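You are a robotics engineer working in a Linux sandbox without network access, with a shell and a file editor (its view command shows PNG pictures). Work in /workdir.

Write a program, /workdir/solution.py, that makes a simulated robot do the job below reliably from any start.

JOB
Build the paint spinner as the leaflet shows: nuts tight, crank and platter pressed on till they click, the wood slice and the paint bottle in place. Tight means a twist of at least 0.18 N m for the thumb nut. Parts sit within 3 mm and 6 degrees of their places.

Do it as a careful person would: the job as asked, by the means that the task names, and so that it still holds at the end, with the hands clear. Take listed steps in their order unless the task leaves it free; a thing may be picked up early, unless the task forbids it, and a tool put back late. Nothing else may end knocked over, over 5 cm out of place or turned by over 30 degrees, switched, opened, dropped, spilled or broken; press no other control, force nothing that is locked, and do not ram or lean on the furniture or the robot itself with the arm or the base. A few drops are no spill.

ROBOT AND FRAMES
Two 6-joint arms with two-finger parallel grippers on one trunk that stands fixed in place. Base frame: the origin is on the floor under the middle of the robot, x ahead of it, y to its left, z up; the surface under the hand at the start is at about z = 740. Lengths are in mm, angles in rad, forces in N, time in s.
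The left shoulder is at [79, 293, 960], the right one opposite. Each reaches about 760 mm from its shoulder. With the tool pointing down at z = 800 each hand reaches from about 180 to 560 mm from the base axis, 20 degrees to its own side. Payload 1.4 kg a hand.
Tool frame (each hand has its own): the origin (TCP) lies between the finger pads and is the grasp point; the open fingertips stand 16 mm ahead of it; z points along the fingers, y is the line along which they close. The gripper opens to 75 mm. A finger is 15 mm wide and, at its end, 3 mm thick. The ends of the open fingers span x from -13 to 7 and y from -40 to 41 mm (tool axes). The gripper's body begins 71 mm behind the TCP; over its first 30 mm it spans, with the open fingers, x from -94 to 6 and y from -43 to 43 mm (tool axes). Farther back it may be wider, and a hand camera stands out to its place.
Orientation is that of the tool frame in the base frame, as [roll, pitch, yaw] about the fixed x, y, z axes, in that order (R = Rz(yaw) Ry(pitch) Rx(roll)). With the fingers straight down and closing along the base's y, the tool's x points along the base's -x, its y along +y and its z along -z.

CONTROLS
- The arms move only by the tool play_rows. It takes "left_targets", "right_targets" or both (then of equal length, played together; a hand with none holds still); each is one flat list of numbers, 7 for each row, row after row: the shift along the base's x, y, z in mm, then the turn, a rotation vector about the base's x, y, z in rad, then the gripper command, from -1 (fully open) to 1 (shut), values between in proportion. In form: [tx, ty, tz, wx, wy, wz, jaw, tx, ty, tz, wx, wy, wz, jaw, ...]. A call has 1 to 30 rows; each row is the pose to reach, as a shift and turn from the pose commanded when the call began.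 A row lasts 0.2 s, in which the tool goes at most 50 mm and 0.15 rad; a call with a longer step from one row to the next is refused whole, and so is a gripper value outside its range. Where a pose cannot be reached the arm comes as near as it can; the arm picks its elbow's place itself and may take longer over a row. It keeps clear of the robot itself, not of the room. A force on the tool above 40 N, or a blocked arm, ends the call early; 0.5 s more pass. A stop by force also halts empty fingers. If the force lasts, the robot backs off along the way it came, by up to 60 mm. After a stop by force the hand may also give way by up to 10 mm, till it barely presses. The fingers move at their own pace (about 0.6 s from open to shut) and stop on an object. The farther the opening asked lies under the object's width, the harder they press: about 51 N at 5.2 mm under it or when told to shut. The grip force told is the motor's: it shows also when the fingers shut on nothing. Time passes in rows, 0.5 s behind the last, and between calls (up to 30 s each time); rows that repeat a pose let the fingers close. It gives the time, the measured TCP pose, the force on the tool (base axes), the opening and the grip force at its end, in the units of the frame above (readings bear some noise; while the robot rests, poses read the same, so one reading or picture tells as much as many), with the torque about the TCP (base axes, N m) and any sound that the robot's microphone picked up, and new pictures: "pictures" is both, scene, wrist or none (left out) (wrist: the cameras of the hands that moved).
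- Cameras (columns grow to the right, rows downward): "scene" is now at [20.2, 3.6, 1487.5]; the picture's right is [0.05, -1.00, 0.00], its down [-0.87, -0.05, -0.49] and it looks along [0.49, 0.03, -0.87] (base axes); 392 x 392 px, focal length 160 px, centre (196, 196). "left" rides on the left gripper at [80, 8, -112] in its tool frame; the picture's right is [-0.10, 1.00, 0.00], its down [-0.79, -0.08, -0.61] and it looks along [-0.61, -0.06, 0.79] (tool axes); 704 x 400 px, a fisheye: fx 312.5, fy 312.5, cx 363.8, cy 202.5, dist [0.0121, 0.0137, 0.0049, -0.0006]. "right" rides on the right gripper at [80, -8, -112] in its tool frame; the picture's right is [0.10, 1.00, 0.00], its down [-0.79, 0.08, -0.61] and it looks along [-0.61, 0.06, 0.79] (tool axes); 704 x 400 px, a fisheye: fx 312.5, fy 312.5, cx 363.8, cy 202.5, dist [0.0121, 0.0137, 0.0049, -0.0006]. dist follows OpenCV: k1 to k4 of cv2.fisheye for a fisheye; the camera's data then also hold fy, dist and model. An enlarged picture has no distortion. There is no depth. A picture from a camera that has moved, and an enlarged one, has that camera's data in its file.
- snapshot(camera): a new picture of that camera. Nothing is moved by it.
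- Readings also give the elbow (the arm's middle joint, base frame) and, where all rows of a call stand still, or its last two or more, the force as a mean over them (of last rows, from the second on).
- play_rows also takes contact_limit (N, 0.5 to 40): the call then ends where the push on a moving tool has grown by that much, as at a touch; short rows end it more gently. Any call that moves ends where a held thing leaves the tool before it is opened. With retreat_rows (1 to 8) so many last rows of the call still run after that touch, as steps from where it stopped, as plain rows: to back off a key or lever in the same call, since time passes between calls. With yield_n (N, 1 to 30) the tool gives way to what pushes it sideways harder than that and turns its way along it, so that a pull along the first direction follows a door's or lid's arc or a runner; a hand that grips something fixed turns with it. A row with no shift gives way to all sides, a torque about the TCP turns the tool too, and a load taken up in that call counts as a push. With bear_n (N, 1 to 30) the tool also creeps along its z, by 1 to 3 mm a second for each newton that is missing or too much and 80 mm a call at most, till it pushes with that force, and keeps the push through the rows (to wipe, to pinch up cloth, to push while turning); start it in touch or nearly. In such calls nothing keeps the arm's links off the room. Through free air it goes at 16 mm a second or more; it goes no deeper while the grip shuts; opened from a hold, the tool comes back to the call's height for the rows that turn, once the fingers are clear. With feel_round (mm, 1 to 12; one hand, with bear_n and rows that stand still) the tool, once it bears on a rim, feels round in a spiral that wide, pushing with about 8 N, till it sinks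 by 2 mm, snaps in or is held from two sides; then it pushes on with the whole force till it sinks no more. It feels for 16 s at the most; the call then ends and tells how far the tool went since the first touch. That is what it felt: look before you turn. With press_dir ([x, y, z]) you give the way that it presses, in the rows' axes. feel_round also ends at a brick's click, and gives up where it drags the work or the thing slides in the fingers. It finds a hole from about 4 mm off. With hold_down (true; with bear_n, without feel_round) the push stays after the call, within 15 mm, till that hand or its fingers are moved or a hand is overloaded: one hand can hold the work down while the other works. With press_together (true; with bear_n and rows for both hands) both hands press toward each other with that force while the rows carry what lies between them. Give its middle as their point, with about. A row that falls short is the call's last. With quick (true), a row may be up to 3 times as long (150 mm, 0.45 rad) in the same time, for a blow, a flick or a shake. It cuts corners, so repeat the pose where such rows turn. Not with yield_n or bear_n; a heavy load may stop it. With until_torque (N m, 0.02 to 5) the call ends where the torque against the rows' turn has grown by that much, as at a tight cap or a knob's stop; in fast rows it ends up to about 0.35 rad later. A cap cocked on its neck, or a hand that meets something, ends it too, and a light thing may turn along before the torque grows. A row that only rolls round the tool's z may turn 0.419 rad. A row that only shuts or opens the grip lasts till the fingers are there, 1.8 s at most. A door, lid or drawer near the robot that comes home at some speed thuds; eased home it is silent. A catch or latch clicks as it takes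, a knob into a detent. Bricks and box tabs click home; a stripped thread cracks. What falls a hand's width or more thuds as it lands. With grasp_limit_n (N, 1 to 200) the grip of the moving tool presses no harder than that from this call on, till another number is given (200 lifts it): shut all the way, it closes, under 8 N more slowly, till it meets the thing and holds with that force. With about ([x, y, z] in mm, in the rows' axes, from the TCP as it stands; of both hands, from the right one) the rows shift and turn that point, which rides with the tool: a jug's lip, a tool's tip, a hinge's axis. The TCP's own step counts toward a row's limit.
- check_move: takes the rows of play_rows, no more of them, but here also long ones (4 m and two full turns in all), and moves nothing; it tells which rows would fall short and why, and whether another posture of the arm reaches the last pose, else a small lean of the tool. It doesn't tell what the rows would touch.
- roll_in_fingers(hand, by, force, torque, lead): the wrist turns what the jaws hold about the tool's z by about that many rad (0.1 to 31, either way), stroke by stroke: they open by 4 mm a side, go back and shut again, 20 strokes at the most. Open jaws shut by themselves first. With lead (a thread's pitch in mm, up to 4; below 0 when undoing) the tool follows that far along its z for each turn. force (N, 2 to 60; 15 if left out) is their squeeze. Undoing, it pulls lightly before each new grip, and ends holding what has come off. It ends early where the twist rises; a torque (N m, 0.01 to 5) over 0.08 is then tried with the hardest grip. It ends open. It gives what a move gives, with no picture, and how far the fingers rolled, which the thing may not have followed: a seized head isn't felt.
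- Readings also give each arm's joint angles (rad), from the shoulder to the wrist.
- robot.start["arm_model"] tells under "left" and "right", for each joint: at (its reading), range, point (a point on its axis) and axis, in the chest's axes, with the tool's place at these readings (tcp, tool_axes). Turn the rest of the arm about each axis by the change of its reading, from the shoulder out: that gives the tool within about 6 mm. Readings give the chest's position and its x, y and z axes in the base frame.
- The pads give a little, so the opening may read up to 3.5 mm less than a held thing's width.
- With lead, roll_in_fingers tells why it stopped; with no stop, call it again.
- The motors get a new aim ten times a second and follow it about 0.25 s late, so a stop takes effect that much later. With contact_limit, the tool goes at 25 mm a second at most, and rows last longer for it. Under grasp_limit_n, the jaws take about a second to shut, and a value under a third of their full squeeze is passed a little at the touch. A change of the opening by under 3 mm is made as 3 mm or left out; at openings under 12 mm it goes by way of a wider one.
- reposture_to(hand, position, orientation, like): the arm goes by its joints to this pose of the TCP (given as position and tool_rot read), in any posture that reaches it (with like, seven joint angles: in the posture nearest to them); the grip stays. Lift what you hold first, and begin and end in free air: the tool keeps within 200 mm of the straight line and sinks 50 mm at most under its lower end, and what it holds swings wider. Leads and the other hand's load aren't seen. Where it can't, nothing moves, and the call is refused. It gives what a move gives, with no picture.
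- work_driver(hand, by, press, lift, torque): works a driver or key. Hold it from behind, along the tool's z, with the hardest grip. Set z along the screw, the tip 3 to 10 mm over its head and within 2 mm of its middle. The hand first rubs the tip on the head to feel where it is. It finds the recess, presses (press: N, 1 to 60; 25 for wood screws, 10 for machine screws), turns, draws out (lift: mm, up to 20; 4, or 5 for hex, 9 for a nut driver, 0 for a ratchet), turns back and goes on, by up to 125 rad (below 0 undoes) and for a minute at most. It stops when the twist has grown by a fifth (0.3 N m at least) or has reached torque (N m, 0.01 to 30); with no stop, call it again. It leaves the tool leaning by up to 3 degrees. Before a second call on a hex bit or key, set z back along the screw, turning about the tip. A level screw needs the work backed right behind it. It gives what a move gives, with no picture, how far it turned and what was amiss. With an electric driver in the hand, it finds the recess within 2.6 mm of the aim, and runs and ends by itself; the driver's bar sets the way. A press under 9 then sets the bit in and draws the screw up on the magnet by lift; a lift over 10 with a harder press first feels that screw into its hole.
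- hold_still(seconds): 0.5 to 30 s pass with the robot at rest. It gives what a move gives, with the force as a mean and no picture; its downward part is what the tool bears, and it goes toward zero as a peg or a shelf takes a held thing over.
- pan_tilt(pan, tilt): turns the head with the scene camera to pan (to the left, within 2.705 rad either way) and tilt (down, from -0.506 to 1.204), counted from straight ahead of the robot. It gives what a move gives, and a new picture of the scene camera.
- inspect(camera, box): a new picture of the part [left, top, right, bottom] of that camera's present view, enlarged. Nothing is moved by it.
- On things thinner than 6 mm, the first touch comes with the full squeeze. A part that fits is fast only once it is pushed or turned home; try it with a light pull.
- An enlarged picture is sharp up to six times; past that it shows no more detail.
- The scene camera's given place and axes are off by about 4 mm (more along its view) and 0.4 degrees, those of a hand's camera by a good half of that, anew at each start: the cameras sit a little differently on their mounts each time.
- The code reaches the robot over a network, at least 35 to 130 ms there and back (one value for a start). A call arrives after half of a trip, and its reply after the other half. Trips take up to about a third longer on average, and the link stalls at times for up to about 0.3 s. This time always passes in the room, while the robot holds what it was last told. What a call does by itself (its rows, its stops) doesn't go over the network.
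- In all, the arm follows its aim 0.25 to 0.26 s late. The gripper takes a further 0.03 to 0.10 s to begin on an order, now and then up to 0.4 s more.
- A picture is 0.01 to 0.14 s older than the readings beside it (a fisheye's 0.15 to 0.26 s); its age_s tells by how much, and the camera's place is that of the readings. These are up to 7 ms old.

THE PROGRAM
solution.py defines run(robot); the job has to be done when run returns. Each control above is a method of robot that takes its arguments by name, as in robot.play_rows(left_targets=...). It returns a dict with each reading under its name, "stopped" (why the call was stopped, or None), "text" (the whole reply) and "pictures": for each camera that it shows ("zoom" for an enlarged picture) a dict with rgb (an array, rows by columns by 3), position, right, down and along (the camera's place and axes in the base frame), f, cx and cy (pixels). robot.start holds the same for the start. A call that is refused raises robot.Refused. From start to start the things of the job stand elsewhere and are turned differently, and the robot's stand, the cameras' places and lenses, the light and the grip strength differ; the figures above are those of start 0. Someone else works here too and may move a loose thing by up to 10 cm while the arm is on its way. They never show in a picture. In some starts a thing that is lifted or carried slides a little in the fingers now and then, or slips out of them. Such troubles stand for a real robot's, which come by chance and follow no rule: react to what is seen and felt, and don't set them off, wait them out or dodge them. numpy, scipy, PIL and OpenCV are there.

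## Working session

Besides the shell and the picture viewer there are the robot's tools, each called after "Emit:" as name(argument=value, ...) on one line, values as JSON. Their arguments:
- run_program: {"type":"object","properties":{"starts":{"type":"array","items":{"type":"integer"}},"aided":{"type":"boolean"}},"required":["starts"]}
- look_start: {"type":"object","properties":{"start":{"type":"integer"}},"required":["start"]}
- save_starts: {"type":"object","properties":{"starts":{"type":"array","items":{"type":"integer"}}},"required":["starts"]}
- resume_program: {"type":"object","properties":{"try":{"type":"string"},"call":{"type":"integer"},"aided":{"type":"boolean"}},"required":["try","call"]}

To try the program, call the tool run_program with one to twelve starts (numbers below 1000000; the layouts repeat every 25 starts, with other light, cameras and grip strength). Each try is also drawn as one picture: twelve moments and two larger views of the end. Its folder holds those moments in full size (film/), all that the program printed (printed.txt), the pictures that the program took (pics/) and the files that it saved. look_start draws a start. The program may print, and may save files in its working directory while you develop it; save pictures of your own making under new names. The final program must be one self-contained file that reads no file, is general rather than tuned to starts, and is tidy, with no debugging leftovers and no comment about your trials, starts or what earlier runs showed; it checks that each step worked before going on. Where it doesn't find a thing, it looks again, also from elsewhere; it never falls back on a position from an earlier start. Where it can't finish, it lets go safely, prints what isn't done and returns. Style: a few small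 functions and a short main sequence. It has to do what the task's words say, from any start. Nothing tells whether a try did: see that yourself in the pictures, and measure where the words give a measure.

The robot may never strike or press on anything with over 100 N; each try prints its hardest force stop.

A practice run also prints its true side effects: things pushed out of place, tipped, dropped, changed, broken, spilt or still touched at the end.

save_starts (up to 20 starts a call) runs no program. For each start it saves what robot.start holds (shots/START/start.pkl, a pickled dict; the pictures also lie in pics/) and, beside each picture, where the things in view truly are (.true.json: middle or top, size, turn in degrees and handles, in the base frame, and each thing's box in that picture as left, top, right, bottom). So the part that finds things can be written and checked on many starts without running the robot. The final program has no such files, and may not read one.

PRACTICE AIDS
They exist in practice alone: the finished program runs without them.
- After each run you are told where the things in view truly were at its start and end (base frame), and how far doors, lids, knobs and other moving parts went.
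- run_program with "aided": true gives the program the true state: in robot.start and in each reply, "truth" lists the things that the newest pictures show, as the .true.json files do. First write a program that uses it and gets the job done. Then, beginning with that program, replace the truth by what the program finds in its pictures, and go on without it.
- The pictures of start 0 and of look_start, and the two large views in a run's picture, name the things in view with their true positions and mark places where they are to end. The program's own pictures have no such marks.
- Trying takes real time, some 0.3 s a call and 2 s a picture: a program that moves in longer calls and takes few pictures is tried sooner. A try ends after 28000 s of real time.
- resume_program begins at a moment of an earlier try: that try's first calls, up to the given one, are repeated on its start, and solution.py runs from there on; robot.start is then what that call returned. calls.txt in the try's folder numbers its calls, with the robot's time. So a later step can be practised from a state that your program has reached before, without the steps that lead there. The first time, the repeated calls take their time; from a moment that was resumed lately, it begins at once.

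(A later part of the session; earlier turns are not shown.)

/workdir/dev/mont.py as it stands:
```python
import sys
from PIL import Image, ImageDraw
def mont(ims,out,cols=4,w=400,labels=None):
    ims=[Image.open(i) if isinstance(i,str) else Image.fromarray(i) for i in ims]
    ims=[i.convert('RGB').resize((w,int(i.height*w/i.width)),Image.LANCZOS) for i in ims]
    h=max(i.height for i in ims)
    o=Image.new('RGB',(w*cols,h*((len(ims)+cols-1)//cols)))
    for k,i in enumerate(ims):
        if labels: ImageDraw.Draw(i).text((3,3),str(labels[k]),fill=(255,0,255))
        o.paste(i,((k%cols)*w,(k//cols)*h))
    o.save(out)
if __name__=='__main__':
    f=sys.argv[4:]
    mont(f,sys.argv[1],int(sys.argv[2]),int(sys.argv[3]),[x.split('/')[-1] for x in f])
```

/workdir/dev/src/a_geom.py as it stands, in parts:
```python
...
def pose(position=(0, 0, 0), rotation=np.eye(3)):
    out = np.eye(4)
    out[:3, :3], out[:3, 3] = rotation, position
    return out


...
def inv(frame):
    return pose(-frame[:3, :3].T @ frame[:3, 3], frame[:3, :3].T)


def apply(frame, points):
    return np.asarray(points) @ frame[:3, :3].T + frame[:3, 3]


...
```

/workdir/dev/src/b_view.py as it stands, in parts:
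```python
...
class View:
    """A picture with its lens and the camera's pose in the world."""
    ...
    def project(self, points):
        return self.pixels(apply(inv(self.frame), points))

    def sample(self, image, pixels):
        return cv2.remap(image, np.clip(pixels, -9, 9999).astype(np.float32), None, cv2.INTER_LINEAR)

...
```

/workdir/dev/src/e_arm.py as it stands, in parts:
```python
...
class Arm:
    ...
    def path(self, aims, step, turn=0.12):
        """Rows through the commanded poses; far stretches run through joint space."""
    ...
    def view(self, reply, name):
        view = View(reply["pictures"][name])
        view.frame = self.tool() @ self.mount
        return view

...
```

```bash
cd /workdir; ls runs/008_start4/pics/*.png | xargs -n1 basename | tr '\n' ' '; ls runs/008_start4; grep -v "^left\|^right" runs/008_start4/printed.txt | tail -5
```

```text
000_left.png 000_right.png 000_scene.png 004_scene.png 005_zoom.png 006_zoom.png 007_zoom.png 008_zoom.png 009_zoom.png 010_zoom.png 011_zoom.png 012_zoom.png 013_zoom.png 014_zoom.png 017_left.png 018_zoom.png 020_left.png 021_zoom.png 024_left.png 025_zoom.png 028_left.png 029_zoom.png 031_left.png 032_zoom.png 035_left.png 036_zoom.png 039_left.png 040_zoom.png 042_left.png 043_zoom.png 046_left.png 047_zoom.png 049_left.png 050_zoom.png 053_left.png 054_zoom.png 057_left.png 058_zoom.png 060_left.png 061_zoom.png 064_left.png 065_zoom.png 067_left.png 068_zoom.png 071_left.png 072_zoom.png 075_left.png 076_zoom.png 078_left.png 079_zoom.png 082_left.png 083_zoom.png 086_left.png 087_zoom.png 091_right.png 092_zoom.png 095_right.png 096_zoom.png 099_right.png 100_zoom.png 102_right.png 103_zoom.png 106_right.png 107_zoom.png 109_right.png 110_zoom.png 113_right.png 114_zoom.png 116_right.png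 117_zoom.png 120_right.png 121_zoom.png 123_right.png 124_zoom.png 127_right.png 128_zoom.png 130_right.png 131_zoom.png 134_right.png 135_zoom.png 137_right.png 138_zoom.png 141_right.png 142_zoom.png 144_right.png 145_zoom.png 147_right.png 148_zoom.png 151_right.png 152_zoom.png 154_right.png 155_zoom.png 158_right.png 159_zoom.png 161_right.png 162_zoom.png 164_right.png 165_zoom.png 169_scene.png 170_zoom.png 171_zoom.png 173_scene.png 174_zoom.png 175_zoom.png 177_scene.png 178_zoom.png 179_zoom.png 181_scene.png 182_zoom.png 183_zoom.png calls.txt
film
film.png
log.pkl
pics
printed.txt
solution.py
real time 355, cpu 58
```

```bash
cd /workdir; cat > dev/replay.py <<'E'
import pickle, glob, numpy as np, cv2
class Refused(Exception): pass
class Fake:
    Refused=Refused
    def __init__(s,run):
        s.run=run; s.log,s.notes=pickle.load(open(run+'/log.pkl','rb')); s.i=0; s.files={}
        F={c:sorted(glob.glob(f'{run}/pics/*_{c}.png'),key=lambda f:int(f.split('/')[-1].split('_')[0])) for c in('scene','left','right','zoom')}
        for i,e in enumerate(s.log):
            for c in e[2].get('pictures',{}): s.files[i,c]=F[c].pop(0) if F[c] else None
        s.start=s.reply(0)
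    def file(s,i): return [f for (j,c),f in s.files.items() if j==i][0]
    def pic(s,i): return list(s.reply(i)['pictures'].values())[0]
    def reply(s,i):
        r=dict(s.log[i][2]); r['pictures']={c:dict(p,rgb=cv2.imread(s.files[i,c])[...,::-1].copy()) for c,p in r.get('pictures',{}).items()}
        return r
    def __getattr__(s,name):
        def call(**k):
            s.i+=1
            if s.i>=len(s.log): raise SystemExit('end of log')
            if s.log[s.i][0]!=name: raise SystemExit(f'diverged at {s.i}: {name} vs {s.log[s.i][0]}')
            if 'refused' in s.log[s.i][2]: raise Refused(s.log[s.i][2]['refused'])
            return s.reply(s.i)
        return call
E
cat > /tmp/t.py <<'E'
import sys,pickle
sys.path.insert(0,'dev'); from mont import mont; from replay import Fake
F=Fake('runs/008_start4'); notes=F.notes
z=[n for n in notes if n[0]=='zoom']; f=lambda n:F.file(n[1])
mont([f(n) for n in z[:20]],'pics/a.png',5,380,[n[1] for n in z[:20]]); mont([f(n) for n in z[20:]],'pics/b.png',6,330,[n[1] for n in z[20:]])
g=[n for n in notes if n[0]=='grip']; mont([f(n) for n in g],'pics/c.png',4,392,[n[1] for n in g])
E
python3 /tmp/t.py
```

```text
(no output)
```

View /workdir/pics/a.png

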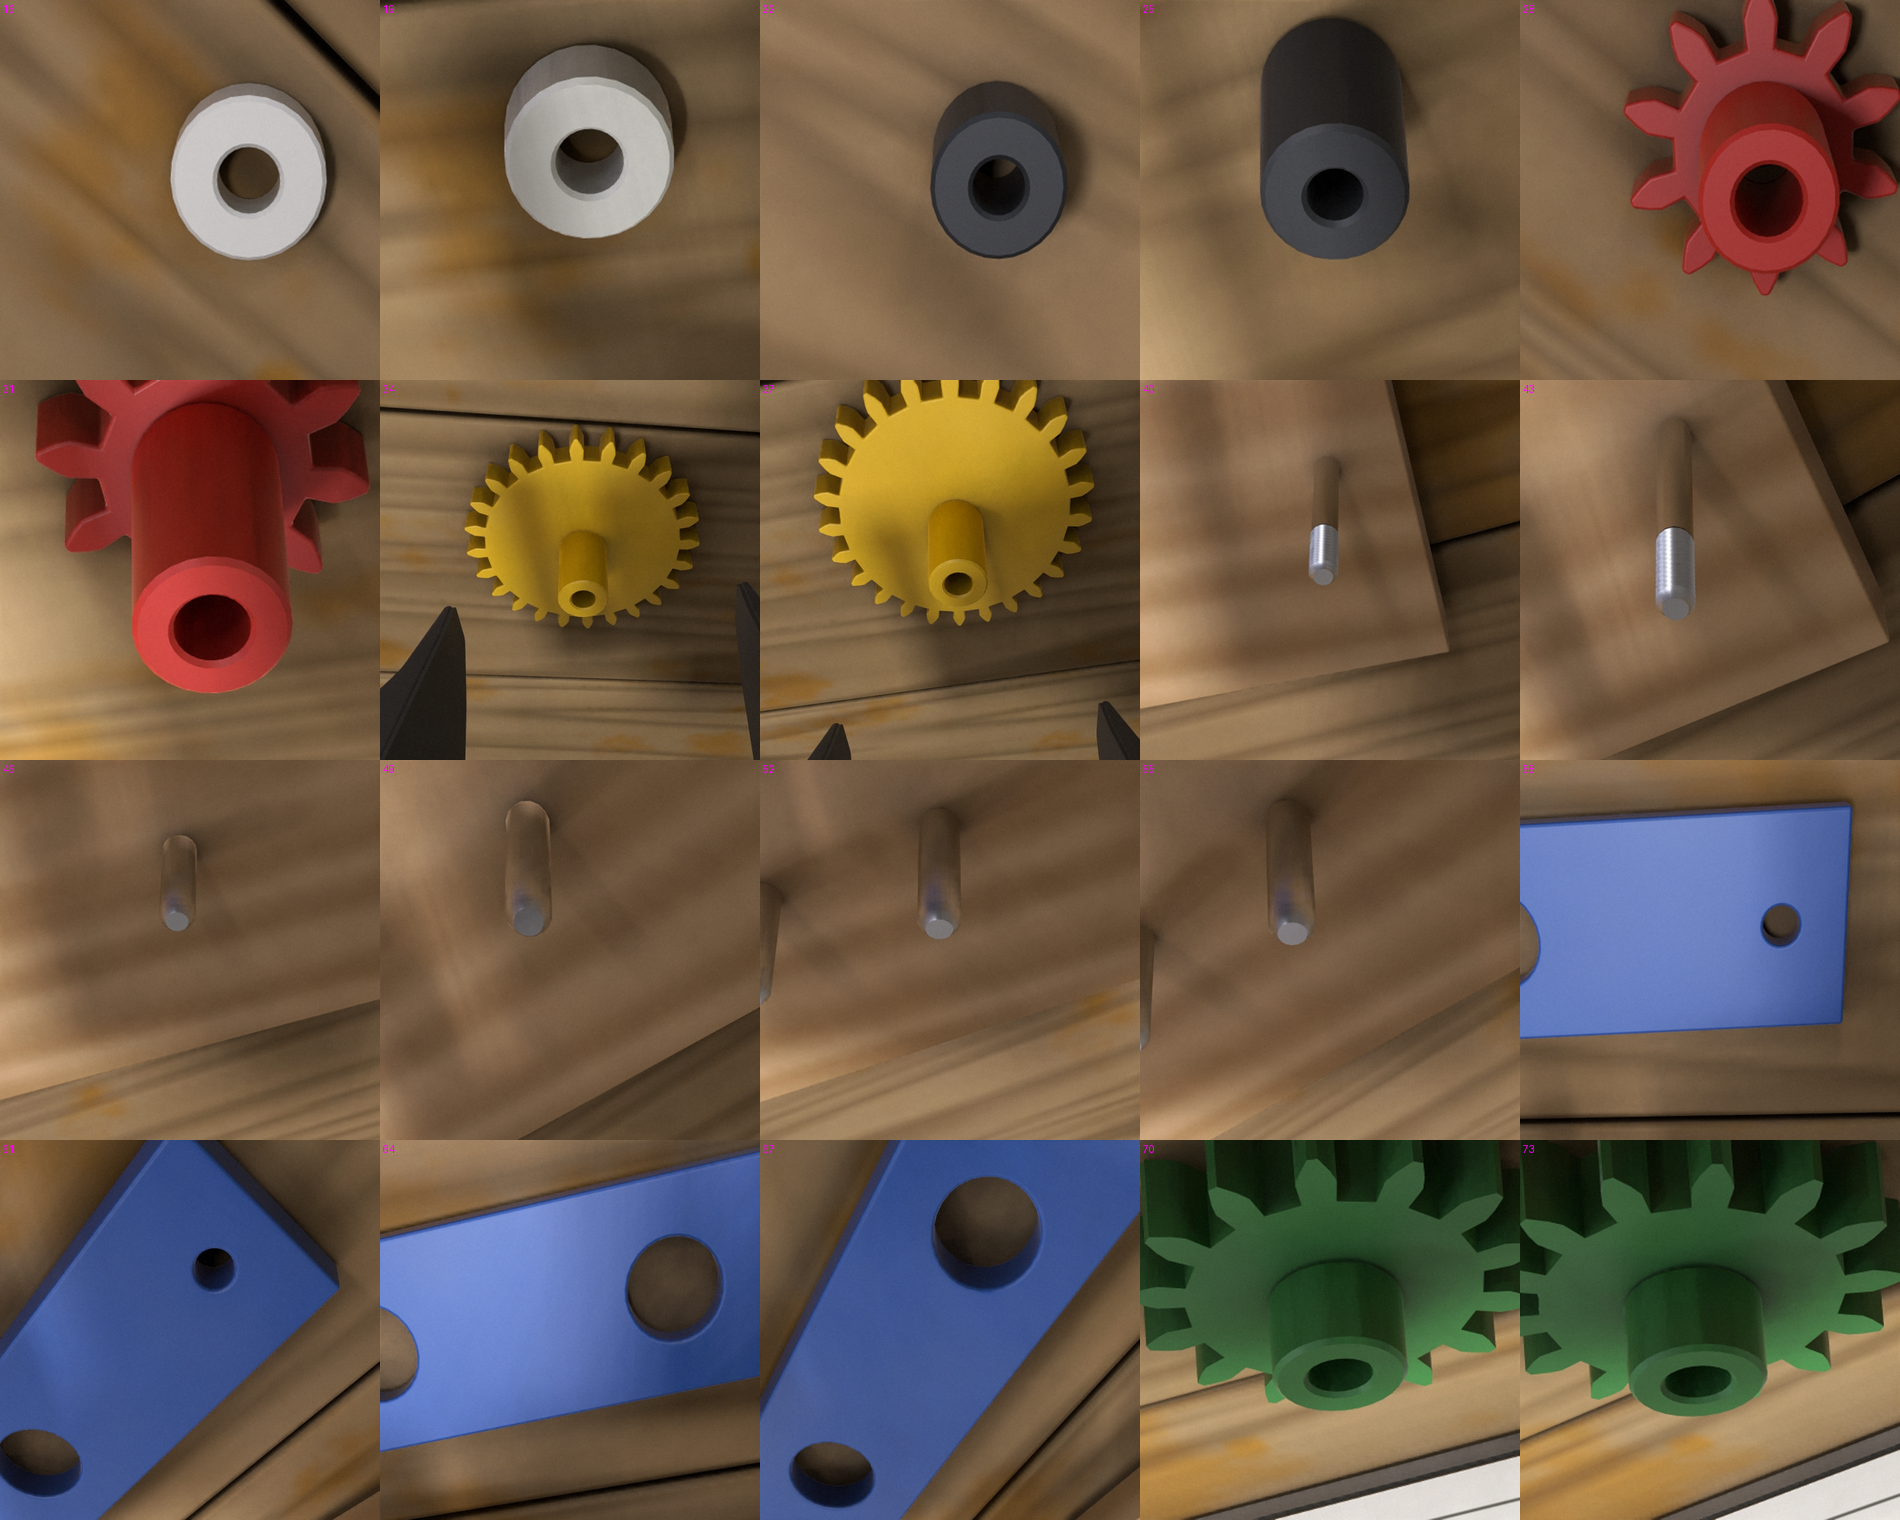

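View /workdir/pics/b.png

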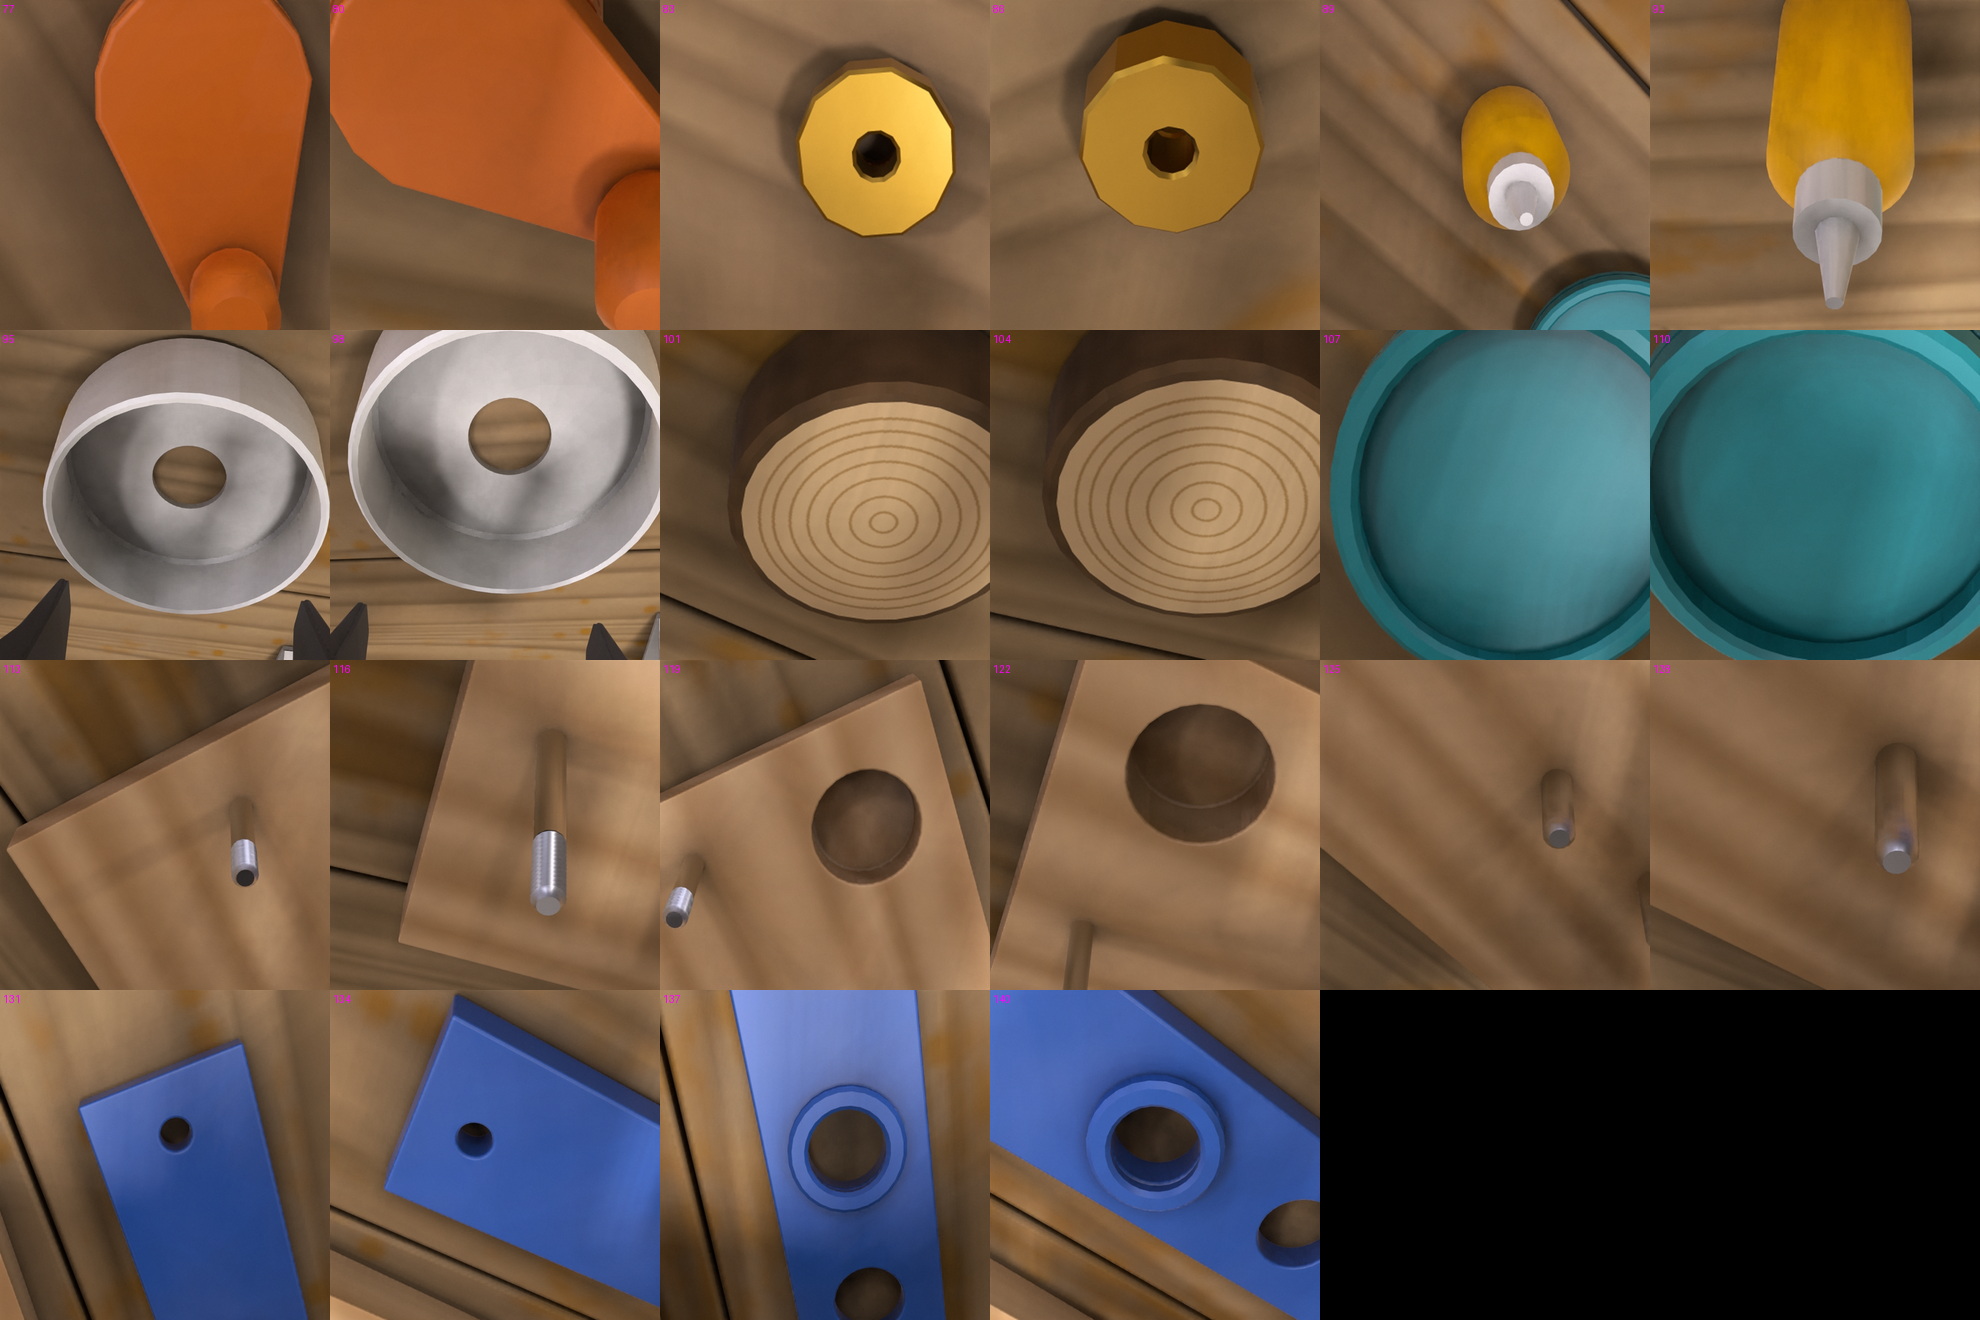

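View /workdir/pics/c.png

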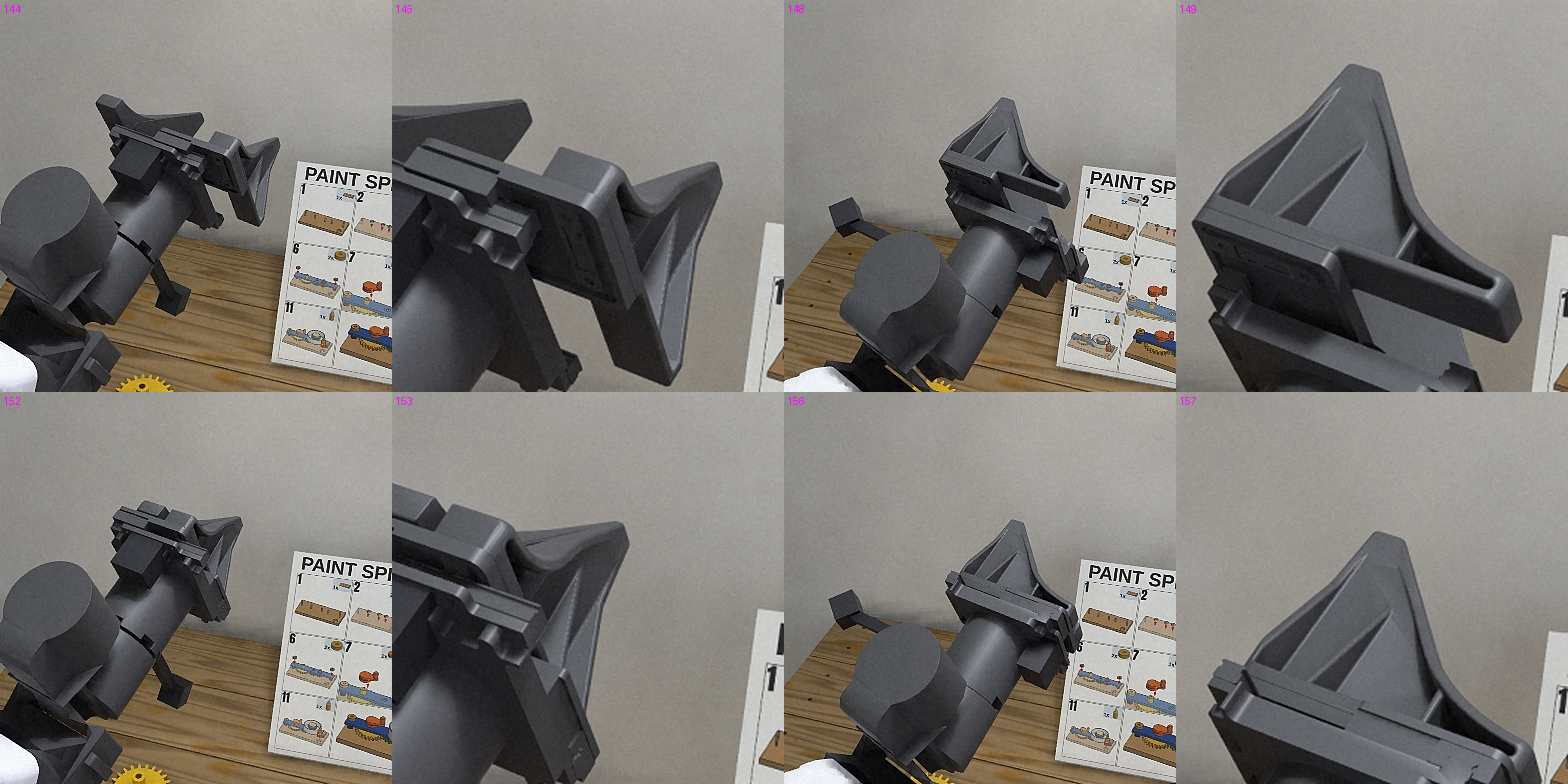

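```bash
cd /workdir; cat > dev/lib.py <<'E'
import sys,pickle,glob,time
sys.path.insert(0,'/workdir/dev')
for _f in sorted(glob.glob('/workdir/dev/src/*.py')): exec(compile(open(_f).read(),_f,'exec'))
from mont import mont
from replay import Fake
np.set_printoptions(precision=2,suppress=True,linewidth=170)
def grid_pic(view,T,ua,va,ur,vr,s=4,w=0,step=10):
    """rectify on the plane of frame T spanned by axes ua (right), va (down)"""
    U,V=np.meshgrid(np.arange(ur[0],ur[1],np.sign(ur[1]-ur[0])/s),np.arange(vr[0],vr[1],np.sign(vr[1]-vr[0])/s))
    P=np.full(U.shape+(3,),float(w)); P[...,ua]=U; P[...,va]=V
    im=view.sample(view.rgb,view.project(apply(T,P))).copy()
    for k in range(int(min(ur))//step*step,int(max(ur))+1,step):
        c=int(abs(k-ur[0])*s); im[:,c:c+1]=im[:,c:c+1]*.6+(np.array([100,0,0]) if k==0 else np.array([0,100,100])); cv2.putText(im,str(k),(c+1,10),0,.3,(255,255,0))
    for k in range(int(min(vr))//step*step,int(max(vr))+1,step):
        c=int(abs(k-vr[0])*s); im[c:c+1]=im[c:c+1]*.6+(np.array([100,0,0]) if k==0 else np.array([0,100,100])); cv2.putText(im,str(k),(1,c+10),0,.3,(255,255,0))
    return im
E
cat > /tmp/t.py <<'E'
exec(open('dev/lib.py').read())
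F=Fake('runs/008_start4'); g={n[1]:n[2] for n in F.notes if n[0]=='grip'}
a=grid_pic(View(F.pic(156)),g[156],0,2,(120,-120),(40,-160),s=3.5)
b=grid_pic(View(F.pic(157)),g[157],0,2,(40,-80),(40,-60),s=7)
print(apply(inv(g[156]),View(F.pic(156)).frame[:3,3]))
# hand camera, closed and open fingers, on the plane x=+4
F2=pickle.load(open('runs/005_start4/log.pkl','rb'))
r=[e for e in F2 if e[0]=='play_rows'][-1][2]; T=pose(r['left_position'],Rotation.from_euler('xyz',r['left_tool_rot']).as_matrix())
c=grid_pic(View(r['pictures']['left']),T,1,2,(-60,60),(30,-70),s=7,w=7)
d=grid_pic(View(F2[-2][2]['pictures']['zoom']),T,1,2,(-30,30),(30,-20),s=14,w=5,step=5)
mont([a,b,c,d],'pics/a.png',2,840)
E
python3 /tmp/t.py
```

```text
[-262.02  438.43 -261.7 ]
```

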